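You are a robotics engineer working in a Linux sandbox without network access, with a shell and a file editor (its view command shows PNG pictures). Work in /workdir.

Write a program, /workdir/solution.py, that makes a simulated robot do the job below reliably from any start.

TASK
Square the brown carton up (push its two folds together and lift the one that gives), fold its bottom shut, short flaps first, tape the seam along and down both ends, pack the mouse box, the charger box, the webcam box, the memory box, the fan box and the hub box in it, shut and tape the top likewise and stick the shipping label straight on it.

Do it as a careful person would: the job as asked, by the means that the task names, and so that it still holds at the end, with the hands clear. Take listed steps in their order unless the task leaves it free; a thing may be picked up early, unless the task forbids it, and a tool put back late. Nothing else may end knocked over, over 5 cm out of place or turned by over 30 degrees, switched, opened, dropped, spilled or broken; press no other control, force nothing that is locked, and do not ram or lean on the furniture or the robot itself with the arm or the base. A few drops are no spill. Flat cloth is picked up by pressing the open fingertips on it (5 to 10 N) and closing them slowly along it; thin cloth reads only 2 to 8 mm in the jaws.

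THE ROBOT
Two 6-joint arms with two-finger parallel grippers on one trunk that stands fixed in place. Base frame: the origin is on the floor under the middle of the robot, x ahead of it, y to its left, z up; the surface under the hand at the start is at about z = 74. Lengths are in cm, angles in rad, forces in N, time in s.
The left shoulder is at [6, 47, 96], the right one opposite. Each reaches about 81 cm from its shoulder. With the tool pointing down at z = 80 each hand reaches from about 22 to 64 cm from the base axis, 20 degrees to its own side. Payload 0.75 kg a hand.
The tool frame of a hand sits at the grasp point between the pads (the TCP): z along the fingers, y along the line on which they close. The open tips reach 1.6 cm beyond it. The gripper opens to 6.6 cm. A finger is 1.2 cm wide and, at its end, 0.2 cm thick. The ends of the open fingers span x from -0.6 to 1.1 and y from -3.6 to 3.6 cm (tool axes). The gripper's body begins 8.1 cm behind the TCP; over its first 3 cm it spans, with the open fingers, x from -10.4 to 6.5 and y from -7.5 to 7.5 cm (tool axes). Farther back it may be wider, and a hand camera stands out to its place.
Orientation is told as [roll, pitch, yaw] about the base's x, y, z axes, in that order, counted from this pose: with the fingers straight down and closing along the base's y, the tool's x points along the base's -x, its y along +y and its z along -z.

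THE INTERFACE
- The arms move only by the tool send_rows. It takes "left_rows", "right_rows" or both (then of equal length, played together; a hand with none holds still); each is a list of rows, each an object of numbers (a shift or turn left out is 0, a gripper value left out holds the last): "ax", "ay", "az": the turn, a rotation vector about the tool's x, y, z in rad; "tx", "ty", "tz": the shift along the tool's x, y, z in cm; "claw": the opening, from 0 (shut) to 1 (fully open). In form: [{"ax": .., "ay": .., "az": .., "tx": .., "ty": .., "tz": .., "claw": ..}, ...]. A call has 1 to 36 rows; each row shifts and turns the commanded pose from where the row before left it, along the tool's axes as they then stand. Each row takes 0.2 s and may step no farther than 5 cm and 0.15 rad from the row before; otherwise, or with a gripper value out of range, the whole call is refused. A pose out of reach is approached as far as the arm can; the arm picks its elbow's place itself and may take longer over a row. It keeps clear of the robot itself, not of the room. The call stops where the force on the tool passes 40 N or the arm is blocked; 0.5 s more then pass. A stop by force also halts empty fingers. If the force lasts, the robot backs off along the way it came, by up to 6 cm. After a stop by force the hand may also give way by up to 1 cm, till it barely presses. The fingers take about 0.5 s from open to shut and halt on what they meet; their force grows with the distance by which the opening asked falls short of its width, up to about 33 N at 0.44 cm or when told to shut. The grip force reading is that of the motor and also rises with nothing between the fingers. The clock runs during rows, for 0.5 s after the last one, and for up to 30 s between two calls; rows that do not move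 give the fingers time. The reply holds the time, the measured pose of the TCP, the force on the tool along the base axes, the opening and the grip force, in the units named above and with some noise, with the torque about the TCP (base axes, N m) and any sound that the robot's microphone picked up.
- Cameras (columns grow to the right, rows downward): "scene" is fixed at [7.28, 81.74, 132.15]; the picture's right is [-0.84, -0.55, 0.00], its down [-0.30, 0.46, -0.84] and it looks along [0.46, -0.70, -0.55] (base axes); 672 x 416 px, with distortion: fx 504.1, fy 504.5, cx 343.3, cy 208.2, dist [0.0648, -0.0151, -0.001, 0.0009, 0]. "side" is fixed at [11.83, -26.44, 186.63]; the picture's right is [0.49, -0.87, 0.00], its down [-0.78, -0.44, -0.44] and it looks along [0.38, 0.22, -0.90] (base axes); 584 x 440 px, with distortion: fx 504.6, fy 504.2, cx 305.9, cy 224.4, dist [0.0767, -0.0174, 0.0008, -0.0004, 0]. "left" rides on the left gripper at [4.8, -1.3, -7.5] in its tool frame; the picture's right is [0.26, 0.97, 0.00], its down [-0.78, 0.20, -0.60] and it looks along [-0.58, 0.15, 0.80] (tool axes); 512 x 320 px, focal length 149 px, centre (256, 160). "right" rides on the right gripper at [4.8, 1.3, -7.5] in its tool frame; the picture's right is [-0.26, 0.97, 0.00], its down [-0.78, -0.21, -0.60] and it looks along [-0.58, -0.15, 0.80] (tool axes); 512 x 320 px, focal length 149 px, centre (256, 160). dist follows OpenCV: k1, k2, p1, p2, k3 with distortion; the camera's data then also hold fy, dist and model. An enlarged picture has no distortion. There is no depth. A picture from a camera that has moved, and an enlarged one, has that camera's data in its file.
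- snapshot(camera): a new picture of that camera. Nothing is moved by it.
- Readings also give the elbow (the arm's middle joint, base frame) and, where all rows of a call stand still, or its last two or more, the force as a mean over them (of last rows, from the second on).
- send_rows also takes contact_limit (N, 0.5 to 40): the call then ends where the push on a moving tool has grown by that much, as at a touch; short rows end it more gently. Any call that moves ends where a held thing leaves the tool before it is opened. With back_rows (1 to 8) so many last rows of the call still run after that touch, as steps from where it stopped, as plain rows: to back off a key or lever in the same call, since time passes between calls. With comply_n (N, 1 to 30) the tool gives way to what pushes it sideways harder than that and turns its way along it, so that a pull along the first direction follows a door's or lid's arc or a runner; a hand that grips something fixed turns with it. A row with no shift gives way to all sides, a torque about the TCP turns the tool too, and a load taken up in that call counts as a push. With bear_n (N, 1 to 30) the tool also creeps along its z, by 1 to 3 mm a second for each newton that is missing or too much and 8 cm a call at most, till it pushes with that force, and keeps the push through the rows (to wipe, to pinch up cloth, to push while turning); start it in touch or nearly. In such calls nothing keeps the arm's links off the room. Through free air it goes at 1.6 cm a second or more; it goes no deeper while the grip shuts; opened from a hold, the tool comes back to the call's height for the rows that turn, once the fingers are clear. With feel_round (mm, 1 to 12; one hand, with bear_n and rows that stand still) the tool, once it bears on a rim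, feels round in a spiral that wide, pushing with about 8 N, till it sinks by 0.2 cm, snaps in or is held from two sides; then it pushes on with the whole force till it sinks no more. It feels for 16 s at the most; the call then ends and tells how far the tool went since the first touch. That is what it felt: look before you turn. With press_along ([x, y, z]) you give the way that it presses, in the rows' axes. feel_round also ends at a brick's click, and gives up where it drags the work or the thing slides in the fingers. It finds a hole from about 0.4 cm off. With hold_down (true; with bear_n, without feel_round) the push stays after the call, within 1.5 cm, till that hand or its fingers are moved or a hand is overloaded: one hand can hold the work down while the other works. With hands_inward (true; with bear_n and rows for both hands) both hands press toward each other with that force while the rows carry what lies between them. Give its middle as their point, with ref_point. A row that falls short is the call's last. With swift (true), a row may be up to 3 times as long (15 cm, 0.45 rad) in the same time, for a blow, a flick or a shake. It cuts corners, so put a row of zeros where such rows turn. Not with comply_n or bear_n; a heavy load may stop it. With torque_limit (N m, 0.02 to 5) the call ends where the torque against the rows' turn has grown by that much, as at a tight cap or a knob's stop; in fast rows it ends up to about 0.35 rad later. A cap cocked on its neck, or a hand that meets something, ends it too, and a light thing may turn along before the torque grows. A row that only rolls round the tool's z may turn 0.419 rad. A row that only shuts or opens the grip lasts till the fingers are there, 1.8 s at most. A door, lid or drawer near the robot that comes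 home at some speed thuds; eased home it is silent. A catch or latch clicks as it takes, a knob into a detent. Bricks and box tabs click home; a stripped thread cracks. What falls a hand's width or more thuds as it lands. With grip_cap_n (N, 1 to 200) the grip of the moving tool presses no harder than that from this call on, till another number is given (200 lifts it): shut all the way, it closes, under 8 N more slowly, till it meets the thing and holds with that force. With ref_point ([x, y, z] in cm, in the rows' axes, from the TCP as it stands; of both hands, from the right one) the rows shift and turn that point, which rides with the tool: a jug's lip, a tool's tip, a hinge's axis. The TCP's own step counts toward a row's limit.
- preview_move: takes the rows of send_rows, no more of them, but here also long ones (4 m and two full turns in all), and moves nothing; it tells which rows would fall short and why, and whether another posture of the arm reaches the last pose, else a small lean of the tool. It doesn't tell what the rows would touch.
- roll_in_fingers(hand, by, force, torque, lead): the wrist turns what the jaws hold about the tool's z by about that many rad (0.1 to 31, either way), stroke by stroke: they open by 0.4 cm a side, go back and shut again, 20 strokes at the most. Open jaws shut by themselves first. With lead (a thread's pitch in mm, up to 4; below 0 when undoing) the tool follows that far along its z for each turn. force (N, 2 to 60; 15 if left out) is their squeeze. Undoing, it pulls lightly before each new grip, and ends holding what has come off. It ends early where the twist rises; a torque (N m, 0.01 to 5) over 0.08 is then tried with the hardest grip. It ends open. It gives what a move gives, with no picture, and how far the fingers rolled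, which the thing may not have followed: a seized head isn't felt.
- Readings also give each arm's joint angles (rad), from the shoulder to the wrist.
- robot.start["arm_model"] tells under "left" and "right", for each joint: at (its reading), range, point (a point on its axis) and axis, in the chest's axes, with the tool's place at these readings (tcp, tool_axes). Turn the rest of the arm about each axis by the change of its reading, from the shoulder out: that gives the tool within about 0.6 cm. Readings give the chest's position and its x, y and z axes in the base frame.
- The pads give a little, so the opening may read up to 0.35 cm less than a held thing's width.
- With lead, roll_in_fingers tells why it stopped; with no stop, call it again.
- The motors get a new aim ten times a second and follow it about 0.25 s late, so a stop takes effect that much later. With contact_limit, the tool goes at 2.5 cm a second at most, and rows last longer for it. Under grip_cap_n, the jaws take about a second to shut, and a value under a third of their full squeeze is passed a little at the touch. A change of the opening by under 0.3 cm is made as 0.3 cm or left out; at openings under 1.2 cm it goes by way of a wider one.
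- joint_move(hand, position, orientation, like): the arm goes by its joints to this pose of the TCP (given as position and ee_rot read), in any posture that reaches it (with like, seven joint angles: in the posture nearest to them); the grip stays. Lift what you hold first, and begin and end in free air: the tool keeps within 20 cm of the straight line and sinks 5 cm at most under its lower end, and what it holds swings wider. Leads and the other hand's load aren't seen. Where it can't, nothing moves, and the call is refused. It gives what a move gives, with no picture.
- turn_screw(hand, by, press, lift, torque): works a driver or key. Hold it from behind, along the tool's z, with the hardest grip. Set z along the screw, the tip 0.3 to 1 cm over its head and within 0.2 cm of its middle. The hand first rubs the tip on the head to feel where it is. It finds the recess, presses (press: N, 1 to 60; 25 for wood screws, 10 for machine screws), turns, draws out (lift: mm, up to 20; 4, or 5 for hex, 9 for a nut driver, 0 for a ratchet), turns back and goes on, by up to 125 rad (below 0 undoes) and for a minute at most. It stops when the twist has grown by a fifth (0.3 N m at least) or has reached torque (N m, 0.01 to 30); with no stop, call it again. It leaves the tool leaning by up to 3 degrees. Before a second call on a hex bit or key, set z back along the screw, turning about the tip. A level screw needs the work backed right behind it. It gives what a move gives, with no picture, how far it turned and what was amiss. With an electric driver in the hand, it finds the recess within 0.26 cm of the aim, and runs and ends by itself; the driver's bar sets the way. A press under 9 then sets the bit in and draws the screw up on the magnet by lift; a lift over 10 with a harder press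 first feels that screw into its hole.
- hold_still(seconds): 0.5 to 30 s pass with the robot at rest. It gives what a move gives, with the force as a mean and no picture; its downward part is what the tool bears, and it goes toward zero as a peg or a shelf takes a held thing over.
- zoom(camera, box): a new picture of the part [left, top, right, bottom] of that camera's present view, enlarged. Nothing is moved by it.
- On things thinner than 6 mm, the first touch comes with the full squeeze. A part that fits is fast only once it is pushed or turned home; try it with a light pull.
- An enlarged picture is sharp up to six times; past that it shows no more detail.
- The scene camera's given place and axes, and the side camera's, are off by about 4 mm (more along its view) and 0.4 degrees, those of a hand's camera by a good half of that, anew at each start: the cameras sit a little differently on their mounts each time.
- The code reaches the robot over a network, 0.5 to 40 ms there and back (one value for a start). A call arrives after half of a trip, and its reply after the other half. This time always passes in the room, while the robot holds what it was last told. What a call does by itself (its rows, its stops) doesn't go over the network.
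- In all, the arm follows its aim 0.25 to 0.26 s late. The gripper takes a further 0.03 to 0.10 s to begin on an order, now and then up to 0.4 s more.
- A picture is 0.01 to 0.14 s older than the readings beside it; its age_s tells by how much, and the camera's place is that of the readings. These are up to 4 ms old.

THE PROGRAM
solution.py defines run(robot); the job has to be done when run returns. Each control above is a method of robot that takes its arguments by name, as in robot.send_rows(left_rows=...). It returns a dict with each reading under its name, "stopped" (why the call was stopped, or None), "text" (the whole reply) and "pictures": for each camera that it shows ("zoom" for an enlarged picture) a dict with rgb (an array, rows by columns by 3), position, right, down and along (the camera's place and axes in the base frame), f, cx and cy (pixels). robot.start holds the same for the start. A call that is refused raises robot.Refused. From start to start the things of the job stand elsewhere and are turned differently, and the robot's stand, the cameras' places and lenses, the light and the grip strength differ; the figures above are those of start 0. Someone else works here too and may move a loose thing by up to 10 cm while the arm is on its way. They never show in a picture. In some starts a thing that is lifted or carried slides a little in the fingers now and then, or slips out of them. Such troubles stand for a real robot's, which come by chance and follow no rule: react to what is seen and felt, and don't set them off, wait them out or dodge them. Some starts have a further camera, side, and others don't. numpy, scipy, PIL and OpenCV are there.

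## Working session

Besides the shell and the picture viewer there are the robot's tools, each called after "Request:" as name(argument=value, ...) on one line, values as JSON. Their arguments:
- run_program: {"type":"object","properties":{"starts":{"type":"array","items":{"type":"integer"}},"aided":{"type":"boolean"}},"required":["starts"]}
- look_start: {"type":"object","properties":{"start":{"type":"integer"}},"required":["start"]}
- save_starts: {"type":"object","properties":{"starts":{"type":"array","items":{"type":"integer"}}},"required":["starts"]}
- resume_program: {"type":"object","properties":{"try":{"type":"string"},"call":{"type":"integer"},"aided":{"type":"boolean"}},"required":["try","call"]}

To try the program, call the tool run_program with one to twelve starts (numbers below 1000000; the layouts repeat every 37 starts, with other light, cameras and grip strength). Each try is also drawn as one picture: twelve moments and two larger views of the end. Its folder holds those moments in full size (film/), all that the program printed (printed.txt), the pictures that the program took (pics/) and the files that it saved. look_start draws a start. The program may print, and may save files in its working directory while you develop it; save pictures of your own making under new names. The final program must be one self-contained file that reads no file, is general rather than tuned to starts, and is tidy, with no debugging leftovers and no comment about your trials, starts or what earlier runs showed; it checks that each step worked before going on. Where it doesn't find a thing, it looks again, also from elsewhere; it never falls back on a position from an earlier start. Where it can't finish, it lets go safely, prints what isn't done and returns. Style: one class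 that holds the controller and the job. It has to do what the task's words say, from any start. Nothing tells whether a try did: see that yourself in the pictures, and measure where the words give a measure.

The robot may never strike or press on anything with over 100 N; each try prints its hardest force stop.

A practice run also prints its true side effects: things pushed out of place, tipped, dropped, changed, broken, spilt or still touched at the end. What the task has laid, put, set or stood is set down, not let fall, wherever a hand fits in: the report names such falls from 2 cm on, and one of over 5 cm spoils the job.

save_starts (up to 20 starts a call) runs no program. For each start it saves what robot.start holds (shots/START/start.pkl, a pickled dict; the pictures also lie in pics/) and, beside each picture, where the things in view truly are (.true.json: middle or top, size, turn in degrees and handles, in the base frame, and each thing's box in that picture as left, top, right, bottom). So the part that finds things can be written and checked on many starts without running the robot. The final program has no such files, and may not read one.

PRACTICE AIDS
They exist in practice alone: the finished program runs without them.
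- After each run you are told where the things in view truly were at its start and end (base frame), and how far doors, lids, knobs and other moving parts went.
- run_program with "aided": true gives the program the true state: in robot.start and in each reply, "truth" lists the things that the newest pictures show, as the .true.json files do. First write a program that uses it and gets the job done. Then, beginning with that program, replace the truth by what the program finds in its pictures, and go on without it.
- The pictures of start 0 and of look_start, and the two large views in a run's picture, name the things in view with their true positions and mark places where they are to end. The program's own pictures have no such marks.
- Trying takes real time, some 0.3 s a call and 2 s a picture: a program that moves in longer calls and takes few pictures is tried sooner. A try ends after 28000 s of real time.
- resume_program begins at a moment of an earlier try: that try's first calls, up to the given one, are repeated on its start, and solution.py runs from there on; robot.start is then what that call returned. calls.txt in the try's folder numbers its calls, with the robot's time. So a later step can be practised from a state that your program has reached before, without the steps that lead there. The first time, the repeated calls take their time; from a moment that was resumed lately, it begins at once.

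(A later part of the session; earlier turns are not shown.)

```bash
cd /workdir && sed -n 1,450p p/g_job.py
```

```text
    # ------------------------------------------------------------ the boxes

    def lay_out_work(self):
        """Chooses the places where the carton is opened, stood up, taped and packed, clear of the tape gun.

        If the gun lies too far left for the arm to hold it out over the carton, it is to move over a little.
        """
        gun, feeder = self.things['gun'], solids_of(self.things['feeder'])
        solids = solids_of(gun)
        edge = corners(solids)[..., 1].max()
        shift = np.clip(edge + 16, 0, min(3.8, gap_between(lattice(solids, 1), feeder) - 1)) if edge > -14.5 else 0
        self.gun_home, edge = shifted(gun.pose, -shift * ACROSS), edge - shift
        hand_edge = hand_points(compose(self.gun_home, AT_HANDLE), ROUND_HANDLE)[:, 1].max()
        self.stand_place = vec(38.3, max(0, edge + 16), 0)
        self.tape_place = vec(37.6, max(-6, edge + 10, hand_edge + 9.6), 0)
        self.packing_place = vec(37.5, np.clip(edge + 24, 6, 9.5), 0)
        for y in max(9, edge + 31) + np.arange(10):
            self.flat_place = vec(44.3, y, TABLE), turn(UP * np.radians(-100))
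            hand = hand_points(compose(self.flat_place, at_fold(-1, 28.5, .1, .55)), FULL_OPENING)
            if gap_between(hand + shift * ACROSS, solids) > 1:
                break

    def work_room(self):
        """The room that the carton and the left hand need."""
        y = self.flat_place[0][1]
        return np.array([block((0, -90, 70), (110, max(27, y + 16), 99)), block((0, 0, 77), (110, y + 19, 99)),
                         block((28, 0, 78), (44, 47, 99))])

    def room_for(self, hand, pose, opening, others, spare=.8):
        """How much room the hand has at a box, up to 1 cm; below zero if it cannot get there with reach to spare."""
        farther = shifted(pose, spare * unit(pose[0] - SHOULDER[hand]))
        if self.wrist_bend(hand, [shifted(pose, 8 * UP), shifted(farther, 8 * UP), farther, pose]) < .18:
            return -1
        points = hand_points(pose, opening)
        return min(1, gap_between(points, np.vstack([PLATFORM, others])),
                   points[-len(BODY_POINTS):, 2].min() - TABLE - .5)

    def best_grasp(self, hand, name):
        """The cost, the pose in the box's axes and the opening of the best way to take a box."""
        item, size, others, best = self.things[name], BOXES[name], self.solids(name), (9, None, None)
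        for lean, flip in itertools.product(LEANS, range(4)):
            if awkwardness(lean) >= best[0]:
                break
            for shift in {0, -np.sign(lean[0]) * (size[flip % 2] / 2 - 1.6)}:
                way = gripping(size, flip, .5, shift, *lean)
                room = self.room_for(hand, compose(item.pose, way[0]), way[1], others) if way else -1
                cost = awkwardness(lean) + .02 * abs(shift) + 2 * (1 - room)
                if room > .1 and cost < best[0]:
                    best = cost, *way
        return best

    def packing_grasp(self, name, things):
        """The box's pose, turned so that it can be taken for packing, and how it is taken; None if it cannot."""
        plan, size, names = PACKING[name], BOXES[name], list(PACKING)
        grasp, opening = gripping(size, 2, plan.lift, plan.shift)
        later = names[names.index(name) + 1:] + ['carton']
        others = np.vstack([solids_of(item) for other, item in things.items() if other in later])
        poses = [compose(things[name].pose, (0 * UP, turn(UP * SQUARE * flip)))
                 for flip in range(0, 4, 1 if size[0] == size[1] else 2)]
        rooms = [self.room_for(LEFT, compose(pose, grasp), opening, others) for pose in poses]
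        return (poses[np.argmax(rooms)], grasp, opening) if max(rooms) > .4 else None

    def in_the_way(self, name, things):
        points = lattice(solids_of(things[name]), 2)
        return gap_between(points, self.work_room()) < 0 or not self.packing_grasp(name, things)

    def free_places(self, name):
        """Poses on the table where the box is out of the way and can be taken for packing."""
        size, found = BOXES[name], []
        others = np.vstack([self.solids(name), grown(self.work_room(), -.7)])
        places = grid(vec(46, 52.5, TABLE + size[2] / 2), 13.5, 22.5, 1.5).reshape(-1, 3)
        off_wood = np.clip(places[:, 1] + 6 - self.wood_end, 0, 6) * (3 if name == 'charger' else .3)
        for yaw in np.radians(np.arange(0, 180, 30)):
            points = lattice(solids_of(thing(name, 0 * UP, yaw)), 2.5)
            gaps = distances((places[:, None] + points).reshape(-1, 3), others).min(0).reshape(len(places), -1).min(1)
            costs = np.abs(gaps - 2.8) + np.interp(places[:, 1], (30, 54, 64, 75), (1, 0, 0, 3)) + off_wood
            found += [(cost, place, yaw) for cost, gap, place in zip(costs, gaps, places) if gap > 1.5]
        rest = {other: item for other, item in self.things.items() if other != name}
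        settled = [other for other in BOXES if other in rest and not self.in_the_way(other, rest)]
        for _, place, yaw in sorted(found, key=lambda entry: entry[0]):
            things = {**rest, name: thing(name, place, yaw)}
            if all(self.packing_grasp(other, things) for other in [name] + settled):
                yield from ((place, turn(UP * angle)) for angle in (yaw, yaw + np.pi))

    def handover_places(self, name):
        """Poses on top of the flat carton where the left hand can take over a box from the right one."""
        carton = self.things['carton'].pose
        places = [compose(carton, (vec(u, v, 1.15 + BOXES[name][2] / 2), np.eye(3)))[0] for u in range(0, 17, 2)
                  for v in (-4, 0, 4)]
        for place in sorted(places, key=lambda place: norm(place[:2] - (40, 4))):
            yield from ((place, turn(UP * yaw)) for yaw in np.radians(np.arange(0, 360, 30)))

    def take_box(self, hand, name, grasp, opening):
        frame = self.close_in(hand, name, grasp, opening, 3)
        if self.room_for(hand, compose(frame, grasp), opening, self.solids(name), 0) < -.1:
            raise RuntimeError(f'there is no room for the fingers at the {name} box')
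        self.move({hand: [grasp]}, 6, frame)
        if norm(self.lag(hand)) > 1.2:
            raise RuntimeError(f'the fingers do not get round the {name} box')
        self.grip(hand, 0)
        place, axes = compose(inverse(self.at(hand)), frame)
        across = np.abs(axes[1, :2]).argmax()
        if not BOXES[name][across] - .55 < self.width(hand) < opening - .3:
            raise RuntimeError(f'the {name} box is not in the fingers')
        self.things[name].pose, self.taken_from = compose(self.at(hand), (place * (1, 0, 1), axes)), frame
        self.hold(hand, name, 1.)
        self.move({hand: [shifted(self.aim(hand), 7 * UP)]}, 12)
        if self.width(hand) < BOXES[name][across] + .2:
            flush = turn(np.cross(axes[:, across], ACROSS * np.sign(axes[1, across]))) @ axes
            self.things[name].pose = compose(self.at(hand), (place * (1, 0, 1), flush))
            self.hold(hand, name, 1.)

    def set_box_down(self, hand):
        """Sets the held box down out of the way, or within the reach of the left hand; else back where it lay."""
        name = self.arm[hand].held
        opening, others = min(FULL_OPENING, self.width(hand) + 1.5), self.solids(name)
        places = self.free_places(name) if hand == LEFT else self.handover_places(name)
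        roomy = (place for place in places if self.room_for(hand, self.holding(hand, place), opening, others) > .3)
        place = next(roomy, self.taken_from)
        pose = self.holding(hand, place)
        self.approach(hand, [shifted(pose, 8 * UP), pose])
        self.lower_box(hand, pose)
        self.release(hand, opening)
        self.things[name].pose = place
        self.move({hand: [shifted(pose, 7 * UP)]}, 12)
        self.find(name, [hand])

    def lower_box(self, hand, pose):
        """One that has swung down in the fingers touches early, and is laid over on the end that it touches with."""
        if self.lower(hand, shifted(pose, 2 * UP)):
            self.settle(hand, within=.3)
        else:
            back = -np.copysign(1, self.arm[hand].grasp[0][0]) * unit(at_height(pose[1][:, 0], 0))
            rise = self.aim(hand)[0][2] - pose[0][2]
            self.move({hand: [shifted(pose, rise * mix(UP, back, angle)) for angle in (.3, .6, .9)]}, 3)
        self.move({hand: [pose]}, 4)

    def lay_flat(self, name):
        """Pushes a box that stands on edge, or leans on another thing, toward the side where there is more room."""
        (place, axes), others = self.things[name].pose, self.solids(name)
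        ends = corners(solids_of(self.things[name])).reshape(-1, 3)
        height, way = np.ptp(ends[:, 2]), unit(at_height(axes[:, 2], 0))
        ways = sorted((way, -way), key=lambda way: -gap_between(at_height(place + 5 * way, TABLE + 1)[None], others))
        for way, lean, hand, flip in itertools.product(ways, (0, .3, .6), HANDS, (1, -1)):
            fingers = mix(-UP, unit(at_height(place - SHOULDER[hand], 0)), lean), flip * np.cross(way, UP)
            behind = np.ptp(ends @ way) / 2 + 1.5
            run = [fingertips(at_height(place + along * way, TABLE + rise), *fingers) for along, rise in
                   ((-behind, height + 4), (-behind, .85 * height), (2.5, .6 * height), (2.5, height + 5))]
            if all(self.room_for(hand, pose, 0, others) > .3 for pose in run[1:3]):
                self.approach(hand, run, opening=0)
                self.settle(hand)
                self.move({hand: run[1:]}, 4)
                self.find_fallen(name, hand)
                return
        raise RuntimeError(f'neither hand can lay the {name} box flat')

    def move_box(self, names):
        """Moves the one of these boxes that is easiest to take; if they are hemmed in, the box nearest to them."""
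        points = np.vstack([lattice(solids_of(self.things[name]), 2) for name in names])
        gaps = {name: gap_between(points, solids_of(item)) for name, item in self.things.items() if name in BOXES}
        neighbours = [[name] for name in sorted(gaps, key=gaps.get) if name not in names and gaps[name] < 6]
        for choice, hand in itertools.product([names] + neighbours, HANDS):
            name, (_, grasp, opening) = min(((name, self.best_grasp(hand, name)) for name in choice),
                                            key=lambda entry: entry[1][0])
            if grasp:
                self.park(*(other for other in HANDS if other != hand))
                self.take_box(hand, name, grasp, opening)
                return self.set_box_down(hand)
        raise RuntimeError(f'neither hand can take the {names[0]} box')

    def make_room(self):
        for _ in range(2 * len(BOXES)):
            names = [name for name in BOXES if self.in_the_way(name, self.things)]
            if not names:
                return self.slide_gun_home()
            self.move_box(names)
        raise RuntimeError('the boxes are still in the way')

    def in_carton(self, name):
        place = compose(inverse(self.things['carton'].pose), self.things[name].pose)[0]
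        return (np.abs(place) < (HALF_LENGTH, HALF_WIDTH, SHORT_HINGE - 1)).all()

    def pack(self, name):
        """Sets a box down in the carton. One that has fallen in is set down anew if the fingers can get at it."""
        plan = PACKING[name]
        self.park(RIGHT)
        if self.in_carton(name) and (upset(self.things[name]) or not self.best_grasp(LEFT, name)[1]):
            del self.things[name]
            return
        for _ in BOXES:
            if way := self.packing_grasp(name, self.things):
                break
            self.move_box([name])
        else:
            raise RuntimeError(f'the {name} box cannot be taken for packing')
        self.things[name].pose, grasp, opening = way
        self.take_box(LEFT, name, grasp, opening)
        carton, planned = self.things['carton'].pose, compose(packed(name), grasp)
        height = CARRYING_HEIGHT - carton[0][2]
        over = lifted(shifted(planned, plan.aside * ACROSS), height)
        entry = vec(over[0][0] / 2, 19, height), over[1]
        self.approach(LEFT, [entry, over, planned], carton)
        carton = self.find('carton', [LEFT]).pose
        self.move({LEFT: [over]}, 15, carton)
        self.gauge(LEFT, vec(.7, .05, .7, .02, .15, .02))
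        slid = self.arm[LEFT].grasp[0] - inverse(grasp)[0]
        if norm(slid) > 1.2 or norm(turn_of(self.arm[LEFT].grasp[1] @ grasp[1])) > .2:
            raise RuntimeError(f'the {name} box has slid in the fingers')
        goal = shifted(planned, -planned[1] @ slid)
        above = shifted(goal, (5.6 if plan.aside else 4) * UP)
        self.lower_into_carton(shifted(above, plan.aside * ACROSS))
        self.settle(LEFT, within=.15)
        self.move({LEFT: [above]}, 4, carton)
        self.lower_into_carton(goal)
        self.release(LEFT, self.width(LEFT) + .9)
        lying = plan.place + (FLOOR + BOXES[name][2] / 2) * UP, turn(UP * heading(plan.way))
        self.things[name].pose = compose(carton, lying)
        if name == 'webcam':
            carton = self.nudge_to_wall(goal, carton)
        self.move({LEFT: [lifted(goal, height)]}, 10, carton)
        self.check_packed(name)
        del self.things[name]
        self.move({LEFT: [entry]}, 15, carton)

    def lower_into_carton(self, pose):
        if not self.lower(LEFT, compose(self.things['carton'].pose, pose)):
            raise RuntimeError(f'the {self.arm[LEFT].held} box does not go down into the carton')

    def nudge_to_wall(self, let_go, carton):
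        """Pushes the box that was just let go up to the left wall, which leaves room for a long one beside it."""
        along = (let_go[0] + TIP * let_go[1][:, 2])[0]
        over, beside, pushed = ((vec(along, across, FLOOR + height) - TIP * let_go[1][:, 2], let_go[1])
                                for across, height in ((0, 7), (0, 3.4), (3.2, 3.4)))
        self.move({LEFT: [shifted(let_go, 4 * UP), over]}, 10, carton)
        self.grip(LEFT, 0)
        carton = self.find('carton', [LEFT]).pose
        self.move({LEFT: [over]}, 10, carton)
        self.settle(LEFT)
        self.move({LEFT: [beside, pushed, shifted(pushed, -ACROSS), over]}, 4, carton)
        return carton

    def check_packed(self, name):
        item = self.things[name]
        views = self.look(item.pose[0], 9, [LEFT])
        if max(search(item, [view], [evidence(view, item, self.solids(name))], 2, [0])[1] for view in views) < .2:
            raise RuntimeError(f'the {name} box does not lie at its place in the carton')

    # ------------------------------------------------------------ squaring the carton up

    def touch(self, hand, frames):
        """A pose of the fingertips on the flat carton that they can keep while it slides through these poses."""
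        middle, along = (0, range(-8, 3, 2)) if hand == LEFT else (22, range(20, 25, 2))
        for u, v in sorted(itertools.product(along, range(-10, 11, 2)), key=lambda at: np.hypot(at[0] - middle, at[1])):
            for lean in 0, .1:
                pose = fingertips(vec(u, v, 1.1), mix(-UP, SIDE[hand] * AHEAD, lean), -ACROSS)
                run = [compose(frame, shifted(pose, rise * UP)) for frame in frames for rise in (5, 0)]
                if min(place[0] for place, _ in run) > min(31, frames[0][0][0]) and self.posture(hand, run) is not None:
                    return pose
        return None

    def drag_carton(self):
        """Slides the flat carton, under the fingertips, to where both hands have room at its folds."""
        for _ in range(5):
            start, end = self.things['carton'].pose, self.flat_place
            askew = norm(turn_of(start[1] @ end[1].T)) > .08
            if norm(start[0] - end[0]) < 1.5 and not askew:
                return
            between = start[0] + (end[0] - start[0]) * ACROSS, start[1]
            ways = [(HANDS, [between, end]), (HANDS, [(start[0], end[1])]),
                    ([LEFT], [between, (end[0] - 5 * AHEAD, start[1])])]
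            for hands, frames in ways if askew else [([LEFT], [between, (end[0], start[1])])]:
                touches = {hand: self.touch(hand, [start] + frames) for hand in hands}
                if all(touches.values()):
                    break
            else:
                raise RuntimeError('the flat carton is out of reach')

            def at(rise, *frames):
                return {hand: [compose(frame, shifted(pose, rise * UP)) for frame in frames]
                        for hand, pose in touches.items()}

            start = self.hover('carton', {hand: [shifted(pose, 5 * UP), pose] for hand, pose in touches.items()}, 3)
            self.move(at(1.5, start), 10)
            self.move(at(-.7, start), 3)
            self.move(at(-.7, *frames), 4)
            self.move(at(5, frames[-1]), 4)
            self.things['carton'].pose = frames[-1]
            self.find('carton', hands)
        raise RuntimeError('the flat carton does not come along')

    def break_open(self):
        """Pushes the two folds together and lifts the right one, then brings the carton nearer to the right arm."""
        runs = {LEFT: [at_fold(1, -12.5, 7, .35), at_fold(1, -11, .2, .35)],
                RIGHT: [at_fold(-1, 28.5, 7, .55), at_fold(-1, 28.5, .1, .55), under_wall(75)]}
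        frame = self.hover('carton', runs, FULL_OPENING)
        self.move({LEFT: [at_fold(1, -12.5, 1, .35)], RIGHT: [at_fold(-1, 28.5, 1, .55)]}, 8, frame)
        self.settle(*HANDS)
        self.move({LEFT: [at_fold(1, -12.3, .3, .35), at_fold(1, -11.2, .35, .35)],
                   RIGHT: [at_fold(-1, 28.1, .4, .55), at_fold(-1, 26.1, .45, .55)]}, 2, frame)
        lift = [at_fold(-1, 25.2, 1.8, .55), at_fold(-1, 24.4, 3.6, .6), under_wall(18, 15.5, 2.2)]
        self.move({RIGHT: lift}, 2, frame)
        rise = (25, 15, 1.9), (35, 14.5, 1.3), (45, 14, .9), (55, 14, .6), (65, 14, .6), (78, 14, .6)
        backing = (.5, .35), (.75, .35), (1.2, .35), (1.7, .35), (1.85, .47), (2, .7)
        self.move({LEFT: [at_fold(1, -11, *step) for step in backing],
                   RIGHT: [under_wall(*step) for step in rise]}, 4, frame)
        frame = shifted(frame, min(0, self.stand_place[1] + 11 - frame[0][1]) * ACROSS)
        self.move({LEFT: [at_fold(1, -11, *backing[-1])], RIGHT: [under_wall(*rise[-1])]}, 4, frame)
        self.wait(3)
        self.move({RIGHT: [under_wall(angle, 14) for angle in (60, 45, 30, 21)]}, 5, frame)
        self.move({LEFT: [at_fold(1, -14, 5, .6), at_fold(1, -16, 14, .5)]}, 10, frame)
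        carton = self.things['carton']
        carton.pose, carton.angles[0] = frame, min(carton.angles[0], np.radians(58))
        if self.find('carton', HANDS, [0]).angles[0] > np.radians(78):
            raise RuntimeError('neither fold gives')

    def bend_past_square(self, push):
        """Pins the lying carton down, and holds its wall at this angle till the creases have set."""
        frame = self.hover('carton', {LEFT: [pinning(8, 3.6), pinning(0)]}, 0)
        self.move({LEFT: [pinning(4, 2.5), pinning(2, .6)]}, 8, frame)
        self.settle(LEFT, within=.3)
        self.move({LEFT: [pinning(1.3), pinning(-.2)]}, 3, frame)
        angles = np.linspace(80 - np.degrees(self.things['carton'].angles[0]), push, 16)
        sweep = [under_wall(angles[0], 18)] + [under_wall(angle) for angle in angles]
        self.approach(RIGHT, sweep, frame, FULL_OPENING)
        self.move({RIGHT: sweep}, 8, frame)
        self.wait(10)
        self.move({RIGHT: [under_wall(angle) for angle in np.linspace(push, 60, 10)]}, 8, frame)
        self.move({LEFT: [pinning(2), pinning(6, 3.6), pinning(20, 3.6)],
                   RIGHT: [under_wall(55, radius) for radius in (14, 17, 22)]}, 8, frame)
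        self.things['carton'].angles[0] = 0

    def square_up(self):
        if self.things['carton'].angles[0] > np.radians(78):
            self.drag_carton()
        self.break_open()
        push = 142.
        for _ in range(5):
            self.bend_past_square(push)
            carton = self.find('carton', [RIGHT], [0])
            if carton.angles[0] < np.radians(2.5):
                place, axes = compose(carton.pose, lying_middle(carton.angles[0]))
                self.things['carton'] = thing('tube', place, 0, carton.angles, axes)
                return
            if carton.angles[0] > np.radians(20):
                break
            push += min(np.degrees(carton.angles[0]), 6)
        raise RuntimeError('the carton does not stay square')

    # ------------------------------------------------------------ folding

    def pinch(self, hand):
        """Takes the tube by the flap of its left wall."""
        side = SIDE[hand]
        frame = self.hover('carton', {hand: [pinching(side, 5.5), pinching(side)]}, 5)
        self.move({hand: [pinching(side, 3)]}, 10, frame)
        self.settle(hand)
        self.move({hand: [pinching(side)]}, 6, frame)
        self.grip_flap(hand)

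    def grip_flap(self, hand):
        self.grip(hand, 0)
        if not .1 < self.width(hand) < .6:
            raise RuntimeError('the flap is not in the fingers')
        self.hold(hand, 'carton')

    def let_go_of_flap(self, hand):
        self.release(hand, 4.6)
        self.move({hand: [compose(self.aim(hand), (-6 * UP, np.eye(3)))]}, 10)

    def carry_tube(self, hand, poses):
        self.move({hand: [compose(pose, pinching(SIDE[hand])) for pose in poses[:-1]]}, 8)
        self.move({hand: [compose(poses[-1], pinching(SIDE[hand]))]}, 4)

    def stand_up(self):
        self.park(LEFT)
        self.pinch(RIGHT)
        place, axes = self.things['carton'].pose
        standing = self.stand_place + (TABLE + REST_HEIGHT['tube'] + .1) * UP, turn(-UP * SQUARE)
        halfway = at_height((place + standing[0]) / 2, 92), axes @ turn(-.5 * AHEAD)
        self.carry_tube(RIGHT, [(place + 4 * UP, axes), halfway, shifted(standing, 4 * UP), standing])
        self.let_go_of_flap(RIGHT)
        self.things['carton'].pose = shifted(standing, -.1 * UP)
        self.find('carton', [RIGHT], [0])

    def fold_short_flap(self, hand):
        """Bends a short flap of the tube in, so far that it stays shut, while the other hand holds the tube."""
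        side, index = SIDE[hand], 2 if hand == LEFT else 1
        out = -side * AHEAD
        start = shifted(at_short_corner(side, 0, 6.8, 6.55), 1.5 * out)
        for push in 161, 165, 168:
            sweep = [at_short_corner(side, *step) for step in ((50, 6.3), (70, 5.5), (90,), (115,), (135,), (push,))]
            frame = self.things['carton'].pose
            self.approach(hand, [shifted(start, 6 * UP + 1.5 * out), start] + sweep, frame, 0)
            self.move({hand: [start]}, 12, frame)
            self.settle(hand)
            self.move({hand: [at_short_corner(side, angle, 6.8, 6.55) for angle in (0, 25)]}, 3, frame)
            self.move({hand: sweep}, 8, frame)
            self.wait(16)
            self.move({hand: [at_short_corner(side, *step) for step in ((120,), (90,), (40,), (15, 12))]}, 10, frame)
            self.things['carton'].angles[index] = np.radians(87)
            if self.find('carton', [hand], [0, index]).angles[index] > np.radians(82):
                return
        raise RuntimeError('a short flap does not stay down')

    def fold_bottom_short_flaps(self):
        self.pinch(RIGHT)
        self.fold_short_flap(LEFT)
        self.let_go_of_flap(RIGHT)
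        self.park(RIGHT)
        self.pinch(LEFT)
        self.fold_short_flap(RIGHT)
        self.park(RIGHT)
        place = self.things['carton'].pose[0]
        poses = [(place + 1.5 * UP, turn(UP * np.radians(yaw))) for yaw in (-90, -60, -30, 0)]
        end = at_height(self.tape_place, TABLE + REST_HEIGHT['tube']), poses[-1][1]
        self.carry_tube(LEFT, poses + [shifted(end, 1.5 * UP), end])
        self.let_go_of_flap(LEFT)
        self.things['carton'].pose = self.carton_home = end
        self.find('carton', [LEFT], [0])

    def close_long_flaps(self):
        """Folds the long flaps down from both sides; the left hand stays across the seam."""
        runs = {}
        for hand, side in SIDE.items():
            if self.things['carton'].angles[3:].max() < -.5:
                runs[hand] = [shifted(at_long_edge(side, -90), 3 * side * ACROSS + rise * UP) for rise in (9, 0)]
                runs[hand] += [at_long_edge(side, angle) for angle in range(-90, 1, 15)]
            else:
                runs[hand] = [shifted(folding_long_flap(side, 0), vec(0, out * side, rise))
                              for out, rise in ((4, 8), (1.5, .5))]
            runs[hand] += [folding_long_flap(side, angle) for angle in (5, 15, 30, 45, 60, 75, 90)]
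        frame = self.hover('carton', runs, 0)
        self.move({hand: run[1:2] for hand, run in runs.items()}, 10, frame)
        self.settle(*HANDS)
        self.move({hand: run[2:] for hand, run in runs.items()}, 4.5, frame)
        self.things['carton'].angles[1:] = SQUARE
        frame = self.find('carton', HANDS).pose
        self.move({RIGHT: runs[RIGHT][-1:]}, 3, frame)
        self.move({LEFT: [behind_long_flap(1, 90, radius, -.3) for radius in (7.2, 9.2)]}, 3, frame)
        self.move({LEFT: [behind_long_flap(1, 90, 9.2, down) for down in (.3, 2.3)],
                   RIGHT: [behind_long_flap(-1, 90, radius, down) for radius, down in ((4.3, -.6), (3, -2))]}, 3, frame)
        self.move({RIGHT: [behind_long_flap(-1, 90, -7.5, -8)]}, 15, frame)
        if not self.tape_on_seam:
            self.check_seam()

    def check_seam(self):
        """Makes sure that the right hand sees the dark line where the long flaps meet."""
        place, axes = self.find('carton', [RIGHT], [0]).pose
        points = place + grid(LID * UP, 9.5, 4, .1)[:, ::10] @ axes.T
        for view in self.look(place + LID * UP, 16, [RIGHT], fixed=False):
```

```bash
cd /workdir && sed -n 450,888p p/g_job.py
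```

```text
        for view in self.look(place + LID * UP, 16, [RIGHT], fixed=False):
            seen = in_sight(view, points.reshape(-1, 3)).reshape(points.shape[:2]).all(0)
            shades = sample(view.shades.mean(2), project(view, points))
            darkness = cv2.morphologyEx(shades, cv2.MORPH_BLACKHAT, np.ones((15, 1), 'u1')).max(0)
            if seen.any() and np.median(darkness[seen]) < .1:
                raise RuntimeError('the long flaps do not shut')

    def clamp_and_turn(self, start, end, height):
        """Takes the carton between the fingertips of both hands and tips it a quarter turn toward the robot."""
        def both(*steps):
            return {hand: [clamping(side, *step) for step in steps] for hand, side in SIDE.items()}

        self.move(both((start, SQUARE, 2.5), (start, SQUARE, 1)))
        self.settle(*HANDS)
        self.move(both((start, SQUARE, -.6)), 3)
        self.move(both((at_height(start, height), SQUARE, -.6), (at_height(end, height), 0, -.6)), 8)
        self.move(both((end, 0, -.6)), 5)
        self.move(both((end, 0, 2)), 4)

    def turn_over(self):
        grip, crate = vec(2, 0, .7), at_height(self.packing_place, TABLE + REST_HEIGHT['crate'])
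        steps = (grip + 10 * UP, SQUARE, 5), (grip, SQUARE, 0), (grip, 0, 0)
        runs = {hand: [clamping(side, *step) for step in steps] for hand, side in SIDE.items()}
        frame, self.carton_home = self.hover('carton', runs, 5.3), None
        halfway = at_height(crate - 2.5 * AHEAD, 87.2)
        self.clamp_and_turn(compose(frame, (grip, np.eye(3)))[0], halfway, 95)
        again = halfway + 3.9 * AHEAD
        self.move({hand: [clamping(side, again + rise * UP, roll, 2.5) for roll, rise in ((0, 3), (SQUARE, 3))]
                   for hand, side in SIDE.items()})
        end = crate + vec(-2, 0, 3.3)
        self.clamp_and_turn(again, end, 92)
        self.move({hand: [clamping(side, end + 16 * UP, 0, 8)] for hand, side in SIDE.items()})
        self.things['carton'] = thing('crate', crate, 0, np.zeros(5))
        self.carton_home, self.tape_on_seam = self.things['carton'].pose, False
        self.find('carton', HANDS)

    def bend_flaps(self, pose_at, angles, seconds, leave):
        """Bends two opposite flaps of the open carton with both hands, and holds them till they have set."""
        runs = {hand: [shifted(pose_at(side, angles[0]), 7 * UP)] + [pose_at(side, angle) for angle in angles]
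                for hand, side in SIDE.items()}
        frame = self.hover('carton', runs, 0)
        self.move({hand: run[1:2] for hand, run in runs.items()}, 12, frame)
        self.settle(*HANDS)
        self.move({hand: run[2:] for hand, run in runs.items()}, 6, frame)
        self.wait(seconds)
        self.move({hand: [pose_at(side, angle) for angle in leave] + [shifted(pose_at(side, leave[-1] * .75), 8 * UP)]
                   for hand, side in SIDE.items()}, 8, frame)

    def spread_long_flaps(self):
        self.bend_flaps(inside_long_flap, np.linspace(15, -150, 12), 4, (-110, -85, -60))
        self.things['carton'].angles[3:] = -SQUARE
        if self.find('carton', HANDS, [3, 4]).angles[3:].max() > np.radians(-70):
            raise RuntimeError('a long flap does not stay out')

    def fold_top_short_flaps(self):
        for push in 150, 154:
            self.bend_flaps(at_short_middle, np.linspace(-15, push, 9), 18, (85, 60))
            self.things['carton'].angles[1:3] = np.radians(87)
            if self.find('carton', HANDS, [1, 2]).angles[1:3].min() > np.radians(82):
                return
        raise RuntimeError('a short flap does not stay down')

    def shove_to_tape_place(self):
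        self.park(RIGHT)
        frame = self.hover('carton', {LEFT: [shifted(shoving(12), 12 * UP), shoving(12), shoving(-10)]}, FULL_OPENING)
        end = vec(frame[0][0], self.tape_place[1], frame[0][2]), np.eye(3)
        self.move({LEFT: [shoving(12), shoving(1)]}, 10, frame)
        self.settle(LEFT)
        self.move({LEFT: [compose(frame, shoving(0)), compose(end, shoving(0))]}, 4)
        self.move({LEFT: [shoving(12), shifted(shoving(12), 12 * UP)]}, 10, end)
        self.things['carton'].pose, self.carton_home = end, (at_height(self.tape_place, end[0][2]), end[1])
        self.find('carton', [LEFT])

    # ------------------------------------------------------------ tape and label

    def hanging_place(self):
        return compose((self.tape_place + vec(0, -20, 93), np.eye(3)), rolling(9, 0, 10))

    def rearing_way(self, homes, order):
        """The way of the held gun up from its place (order 1) or down to it (-1).

        It is the one that has most room and does not overtax the shoulder, at the first place that has any.
        """
        others, at_handle = np.vstack([PLATFORM, self.solids('gun')]), inverse(self.arm[RIGHT].grasp)
        points = np.vstack([lattice(shape('gun', ())[0], 3), hand_points(at_handle, 2)])

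        def way_along(home, swing, length, angle):
            """From that swing on, it swings no more than the wrist needs."""
            way, pull = [home], -length * mix(AHEAD, ACROSS, angle)
            for share, rise in (.2, 0), (.4, 0), (.6, 0), (.8, 0), (1, 0), (1, 4), (1, 9):
                for swing in np.arange(swing, 2, .1):
                    pose = compose(home, reared(share * pull + rise * UP, 1.1 * share + .015 * rise, swing))
                    if backward(RIGHT, compose(pose, at_handle), self.error[RIGHT], margin=.1) is not None:
                        break
                way.append(pose)
            return way + [self.hanging_place()]

        def merit(way):
            tools = [compose(pose, at_handle) for pose in way]
            if not self.track(RIGHT, filled(tools[::order]), self.arm[RIGHT].wish):
                return -99
            levers = [norm((np.array([place - WRIST_TO_TOOL * axes[:, 2], place]) - SHOULDER[RIGHT])[:, :2])
                      for place, axes in tools]
            room = min(gap_between(place + points @ axes.T, others) for place, axes in filled(way)[2:])
            return min(room, 2) - .3 * max(0, np.max(np.dot(levers, (1.53, .85))) - 125)

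        for home in homes:
            pulls = itertools.product((0, -.15, -.3), (14, 18, 22, 26, 30), (0, .15, -.15, .3, .45))
            way = max((way_along(home, *pull) for pull in pulls), key=merit)
            if merit(way) > -99:
                return way[::order]
        raise RuntimeError('there is no way for the tape gun')

    def grip_gun(self, load):
        left_at = self.things['gun'].pose
        frame = self.close_in(RIGHT, 'gun', AT_HANDLE, ROUND_HANDLE, 5)
        if norm(frame[0] - left_at[0]) > 2.5:
            self.gun_home = frame
        self.move({RIGHT: [AT_HANDLE]}, 6, frame)
        self.settle(RIGHT, within=.3)
        self.grip(RIGHT, 0)
        self.handle_width = self.width(RIGHT)
        if abs(self.handle_width - 2.1) > .3:
            raise RuntimeError('the tape gun is not in the fingers')
        self.hold(RIGHT, 'gun', load)

    def let_go_of_gun(self, pose):
        self.release(RIGHT, ROUND_HANDLE)
        self.things['gun'].pose = pose
        self.move({RIGHT: [shifted(self.aim(RIGHT), 12 * UP)]})
        self.find('gun', [RIGHT])

    def slide_gun_home(self):
        for _ in range(3):
            if apart(self.things['gun'].pose, self.gun_home) < 1:
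                return
            self.grip_gun(0)
            self.move_gun([self.gun_home], 4)
            self.let_go_of_gun(self.gun_home)
        if apart(self.things['gun'].pose, self.gun_home) > 2:
            raise RuntimeError('the tape gun does not come to its place')

    def take_gun(self):
        """Takes the gun by its handle and rears it up, so that it hangs from the fingers."""
        self.grip_gun(4.4)
        self.move_gun(self.rearing_way([self.things['gun'].pose], 1)[1:], 8)

    def move_gun(self, poses, speed, frame=(np.zeros(3), np.eye(3))):
        self.move({RIGHT: [self.holding(RIGHT, pose) for pose in poses]}, speed, frame)

    def gauge_gun(self, side=-1):
        """Looks how the gun sits.

        It has twisted away from the end that it last pressed on, by as much as the jaws have opened.
        """
        arm = self.arm[RIGHT]
        twist = np.interp(self.width(RIGHT) - self.handle_width, (0, .23, .45, .7, 1.1),
                          np.radians((0, 10, 17, 24, 32)))
        arm.grasp = compose((0 * UP, turn(UP * (-side * twist - heading(-arm.grasp[1][:, 0])))), arm.grasp)
        self.things['gun'].pose = compose(self.at(RIGHT), arm.grasp)
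        self.gauge(RIGHT, vec(1, .15, .5, .04, .12, .04))

    def put_gun_back(self):
        """Lays the gun down at its place, or a little short of that if it has slid too far in the fingers."""
        self.move_gun([self.hanging_place()], 10)
        self.gauge_gun()
        way = self.rearing_way([compose(self.gun_home, (-short * AHEAD, np.eye(3))) for short in (0, 2, 4)], -1)
        self.move_gun(way, 8)
        self.let_go_of_gun(way[-1])

    def roll(self, speed, *steps):
        """Moves the hanging gun along the seam, as little askew as the wrist allows."""
        frame = self.things['carton'].pose
        for skew in np.arange(.05, .5, .02):
            tools = [self.holding(RIGHT, compose(frame, rolling(*step, skew))) for step in steps]
            margin = np.interp(skew, (.05, .09, .2), (.13, .07, .03))
            to_spare = backward(RIGHT, tools[-1], self.error[RIGHT], self.arm[RIGHT].wish, margin) is not None
            if to_spare and self.track(RIGHT, filled([self.aim(RIGHT)] + tools)[1:], self.arm[RIGHT].wish):
                break
        self.move({RIGHT: tools}, speed)

    def roller_height(self):
        return compose(self.things['gun'].pose, (ROLLER, np.eye(3)))[0][2] - self.things['carton'].pose[0][2] - LID

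    def feel_roller(self):
        """While the roller bears on the lid, learns how far the gun has slid through the fingers."""
        arm = self.arm[RIGHT]
        arm.grasp = compose(arm.grasp, ((self.roller_height() - 1.2) * AHEAD, np.eye(3)))

    def tape_end(self, side, tilt, torque):
        """Rolls the tape up the far end (side 1) or down the near one.

        A straight grip gives way before the roller presses enough, so the hand turns on till the handle jams in it.
        """
        heights = [-4.6, -1.25] if side > 0 else [-1.25, -4.85]
        self.roll(6, (13.3 * side, -3.3 - .8 * side, tilt))
        self.settle(RIGHT, within=.35)
        free, inward = self.aim(RIGHT), -side * self.things['carton'].pose[1][:, 0]
        rest, twist = self.reading['right_torque'][1], 0
        self.move({RIGHT: [shifted(free, 1.4 * inward)]}, 5)
        for _ in range(3):
            rise = (self.aim(RIGHT)[0] - free[0]) * UP
            while (lacking := torque - side * (rest - self.reading['right_torque'][1])) > .06:
                twist += np.clip(.2 * lacking, .035, .15)
                if twist > .65:
                    raise RuntimeError('the roller finds no hold on the end of the carton')
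                pressed = shifted(free, rise + (1.4 + twist) * inward)
                self.move({RIGHT: [compose(pressed, (0 * UP, turn(UP * side * twist)))]}, 5)
            self.gauge_gun(side)
            for height in heights:
                way = height - self.roller_height()
                self.move({RIGHT: [shifted(self.aim(RIGHT), (way + np.clip(way, -.2, .2)) * UP)]}, 1.2)
            if len(re.findall(r'\brip\b', self.reading['text'])) >= 2:
                break
            heights, torque = [height + .2 * np.sign(height + 2.5) for height in heights], torque + .1
        self.move({RIGHT: [lifted(free, self.aim(RIGHT)[0][2] + 2.5 - side)]}, 6)
        self.gauge_gun(side)

    def check_tape(self):
        """Makes sure that the seam and both ends are more orange than the card beside them.

        The tape glares in some views, so the best view of each place counts.
        """
        frame, solids = self.things['carton'].pose, self.solids()
        path = [((side * 11.4, 0, LID - down), side * AHEAD) for side in (1, -1) for down in (1.2, 2.7, 4.3)]
        path += [((along, 0, LID + .1), UP) for along in np.linspace(-9, 9, 11)]
        middles, normals = np.transpose(path, (1, 0, 2)) @ frame[1].T
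        points = frame[0] + middles[:, None] + np.outer((-1.2, 1.2, -5, 5), frame[1][:, 1])
        self.park(LEFT)
        far, near = ([(side * out, across, LID + rise) for out in (23, 19) for across in (-8, -12, -16)
                      for rise in (4, 8, 12, 16)]
                     for side in (1, -1))
        above = [(along, across, LID + rise) for rise in (16, 20) for across in (-13, -9) for along in (0, -5)]
        views = [view for eyes, point, radius in ((far, points[1], 8), (above, points[11], 13), (near, points[4], 8))
                 for view in self.peer(RIGHT, frame[0] + np.dot(eyes, frame[1].T), point.mean(0), radius)]
        self.park(RIGHT)
        excess = np.full(len(path), -9.)
        for view in views + self.look(frame[0] + LID * UP, 14):
            seen = in_sight(view, (points + .3 * normals[:, None]).reshape(-1, 3), solids).reshape(-1, 4)
            seen &= (unit(view.pose[0] - points) * normals[:, None]).sum(2) > .2
            saturation = np.ma.array(sample(balanced(view)[1], project(view, points)), mask=~seen)
            excess = np.maximum(excess, (saturation[:, :2].mean(1) - saturation[:, 2:].mean(1)).filled(-9))
        far_end, near_end, seam = excess[1:3].max(), excess[4:6].max(), np.median(excess[6:])
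        if min(excess[excess > -9].min(initial=1), far_end, near_end, seam) < .05:
            raise RuntimeError('the tape does not run all along the seam and down both ends')

    def tape_seam(self):
        """Runs the tape up the far end, along the seam and down the near end."""
        self.close_long_flaps()
        self.take_gun()
        self.roll(10, (13.3, 3, 10))
        self.gauge_gun()
        frame = self.find('carton').pose
        self.tape_end(1, 8, 1.1)
        self.roll(5, (13, 3, 10), (10, 3, 10))
        self.roll(2.5, (10, -.3, 10))
        self.feel_roller()
        self.roll(3, (10, -.6, 10), (5, -.6, 10))
        self.tape_on_seam = True
        self.move({LEFT: [leaning(1, vec(-2, across, LID + rise))
                          for across, rise in ((-1.3, 1.5), (5.5, 1.5), (5.5, -2))]}, 7, frame)
        self.roll(4, (-10.7, -.6, 10))
        self.feel_roller()
        self.roll(3, (-11, 1.5, 10), (-14, 1.5, 15))
        self.roll(8, (-14, .5, 35))
        self.tape_end(-1, 60, .87)
        self.roll(6, (-16, -2, 40), (-17, 9, 20))
        self.move({LEFT: [leaning(1, vec(-2, 16, LID + 8))]}, 15, frame)
        self.move_gun([shifted(rolling(-8, 12, -40), -16 * ACROSS)], 15, frame)
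        self.put_gun_back()
        self.slide_gun_home()
        self.find('carton')
        self.check_tape()

    def peel_label(self):
        """Takes the label by its free end, with the hand swung so that it can go on to the carton."""
        feeder = self.things['feeder'].pose
        onward = compose(inverse(feeder), self.things['carton'].pose)

        def way(swing):
            laying = [compose(onward, at_label(point, swing)) for point in LAYING]
            return [at_label(point, swing) for point in PEELING] + laying

        def merit(swing):
            """The hand needs room, and its wrist should not have to straighten."""
            run = [compose(feeder, pose) for pose in way(swing)]
            room = gap_between(hand_points(run[1], 3), np.vstack([PLATFORM, self.solids('feeder')]))
            return min(1.5, room) + min(1, 4 * self.wrist_bend(RIGHT, run))

        self.park(LEFT)
        self.swing = max((-.5, .5, -.25, .25, -.75, .75, 0), key=merit)
        peel = way(self.swing)[:len(PEELING)]
        feeder = self.hover('feeder', {RIGHT: way(self.swing)}, 3)
        self.move({RIGHT: peel[1:2]}, 10, feeder)
        self.settle(RIGHT)
        self.move({RIGHT: peel[2:3]}, 5, feeder)
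        self.settle(RIGHT, within=.15)
        self.grip(RIGHT, 0)
        self.move({RIGHT: peel[3:]}, 3, feeder)
        left_behind = self.spot('feeder', self.things['feeder'], self.look(feeder[0], 12))
        if left_behind and left_behind.colour > .45:
            raise RuntimeError('the label is still on its feeder')

    def lay_label(self):
        """Lays the label beside the tape from its far edge on; the left hand holds it while the right one lets go."""
        frame = self.find('carton').pose
        lay = [at_label(point, self.swing) for point in LAYING]
        hold = [leaning(1, LABEL_EDGE + vec(-2.5, 1, rise), .7) for rise in (7, 2, -.8)]
        direct = filled([self.aim(RIGHT)] + [compose(frame, pose) for pose in lay])
        if not self.track(RIGHT, direct, self.arm[RIGHT].wish):
            self.approach(RIGHT, lay, frame)
        self.move({RIGHT: lay[:2]}, 10, frame)
        self.settle(RIGHT, within=.15)
        self.move({RIGHT: lay[2:]}, 3, frame)
        self.approach(LEFT, hold, frame, 0)
        self.move({LEFT: hold[1:]}, 5, frame)
        self.grip(RIGHT, 1.3)
        self.move({RIGHT: [shifted(lay[-1], way) for way in (vec(-3, 0, .3), vec(-5, 0, 8))]}, 4, frame)
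        self.move({LEFT: hold[:1]}, 8, frame)
        self.park(LEFT)

    def press_label(self):
        dabs = [fingertips(LABEL_EDGE + vec(along, 0, rise), mix(-UP, AHEAD, .5), -AHEAD)
                for along in np.linspace(-.7, -10.7, 9) for rise in (1, -.5, 1)]
        frame = self.hover('carton', {RIGHT: [shifted(dabs[0], 4 * UP)] + dabs}, 4)
        self.move({RIGHT: dabs[:1]}, 8, frame)
        self.move({RIGHT: dabs[1:]}, 3, frame)
        self.move({RIGHT: [shifted(dabs[-1], 6 * UP)]}, 8, frame)
        self.park(RIGHT)
        place, axes = compose(self.find('carton').pose, (LABEL_EDGE - LABEL[0] / 2 * AHEAD, np.eye(3)))
        label = self.spot('label', thing('label', place, axes=axes), self.look(place, 11))
        if not label or norm(turn_of(label.pose[1] @ axes.T)) > .15:
            raise RuntimeError('the label does not lie straight on the carton')

    # ------------------------------------------------------------ the whole job

    def steps(self):
        return [('find the things', self.survey),
                ('make room', self.make_room),
                ('square the carton up', self.square_up),
                ('stand it up', self.stand_up),
                ('fold the short bottom flaps', self.fold_bottom_short_flaps),
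                ('shut and tape the bottom', self.tape_seam),
                ('turn the carton over', self.turn_over),
                ('spread its long flaps', self.spread_long_flaps),
                *((f'pack the {name} box', functools.partial(self.pack, name)) for name in PACKING),
                ('fold the short top flaps', self.fold_top_short_flaps),
                ('push the carton to the tape gun', self.shove_to_tape_place),
                ('shut and tape the top', self.tape_seam),
                ('peel the label off', self.peel_label),
                ('lay it on the carton', self.lay_label),
                ('press it down', self.press_label),
                ('take the hands away', functools.partial(self.park, *HANDS))]

    def back_off(self, hand):
        """Stops pressing on what the hand may touch, and draws it back: along its fingers if it can, then upward."""
        if norm(self.lag(hand)) > .6:
            self.move({hand: [shifted(self.aim(hand), min(2 * norm(self.lag(hand)), 4) * unit(self.lag(hand)))]}, 6)
        for rise in 0, 4:
            pose = self.aim(hand)
            for way in rise * UP - 5 * pose[1][:, 2], 3 * UP - 3 * pose[1][:, 2], 5 * UP:
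                if self.track(hand, straight(pose, shifted(pose, way), 4), self.arm[hand].wish):
                    self.move({hand: [shifted(pose, way)]}, 6)
                    break

    def free_hand(self, hand):
        """Puts down what the hand holds, or looks where it has fallen, and draws the hand back."""
        name, width = self.arm[hand].held, self.width(hand)
        if name == 'gun' and width > 1.5:
            self.back_off(hand)
            return self.put_gun_back()
        if name in BOXES and width > 1.5:
            self.back_off(hand)
            return self.set_box_down(hand)
        if name == 'carton' and width > .1:
            lowest = corners(solids_of(self.things[name]))[..., 2].min()
            self.move({hand: [shifted(self.aim(hand), (TABLE - lowest) * UP)]}, 4)
        if name or width > .1:
            self.release(hand, min(FULL_OPENING, width + 1.5))
        self.back_off(hand)
        if name not in (None, 'carton'):
            self.find_fallen(name, hand)

    def fetch_carton(self):
        """Slides a carton that has been pushed aside back to its place, if one of its flaps can be taken."""
        carton, home = self.things['carton'], self.carton_home
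        others = np.vstack([TABLE_TOP, PLATFORM, self.solids('carton')])
        for lean, index, hand, flip in itertools.product((0, .45, -.45, .85, -.85), range(1, 5), HANDS, (1, -1)):
            clear, grasp = (round_flap(index, carton.angles, lean, flip, back) for back in (6, 0))
            run = [clear, grasp] + [compose(inverse(carton.pose), compose(home, pose)) for pose in (grasp, clear)]
            poses = [compose(carton.pose, pose) for pose in run]
            points = np.array([hand_points(pose, 3) for pose in poses])
            room = min(gap_between(np.vstack(points), others), gap_between(np.vstack(points[:2]), solids_of(carton)))
            if room > .6 and self.posture(hand, poses) is not None:
                frame = self.hover('carton', {hand: run}, 3)
                self.move({hand: [grasp]}, 4, frame)
                self.grip_flap(hand)
                self.move({hand: [self.holding(hand, home)]}, 4)
                self.let_go_of_flap(hand)
                self.find('carton', [hand], [index])
                return self.park(hand)

    def recover(self):
        """Takes the hands away and looks at the carton anew; long flaps that are not taped have sprung up."""
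        for hand in LEFT, RIGHT:
            self.free_hand(hand)
        self.park(*HANDS)
        if 'carton' not in self.things:
            return
        carton = self.things['carton']
        if not self.tape_on_seam:
            carton.angles[3:] = np.minimum(carton.angles[3:], .7)
        loose = [0] if carton.kind == 'lying' else () if self.tape_on_seam else range(1, 5)
        place, axes = self.find('carton', loose=loose).pose
        if self.carton_home and (norm(place - self.carton_home[0]) > 2.5 or not -.06 < heading(axes[:, 0]) < .09):
            self.fetch_carton()
        for name in [name for name, item in self.things.items() if upset(item) and not self.in_carton(name)]:
            self.lay_flat(name)

    def attempt(self, *actions):
        """Whether the actions went through."""
        try:
            for action in actions:
                action()
        except Exception as trouble:
            print('Trouble:', trouble)
            return False
        return True

    def work(self):
        steps = self.steps()
        for done, (_, step) in enumerate(steps):
            if not self.attempt(step) and not any(self.attempt(self.recover, step) for _ in range(RETRIES)):
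                self.attempt(self.recover)
                return print('Not done:', '; '.join(title for title, _ in steps[done:]))


def run(robot):
    Packer(robot).work()
```

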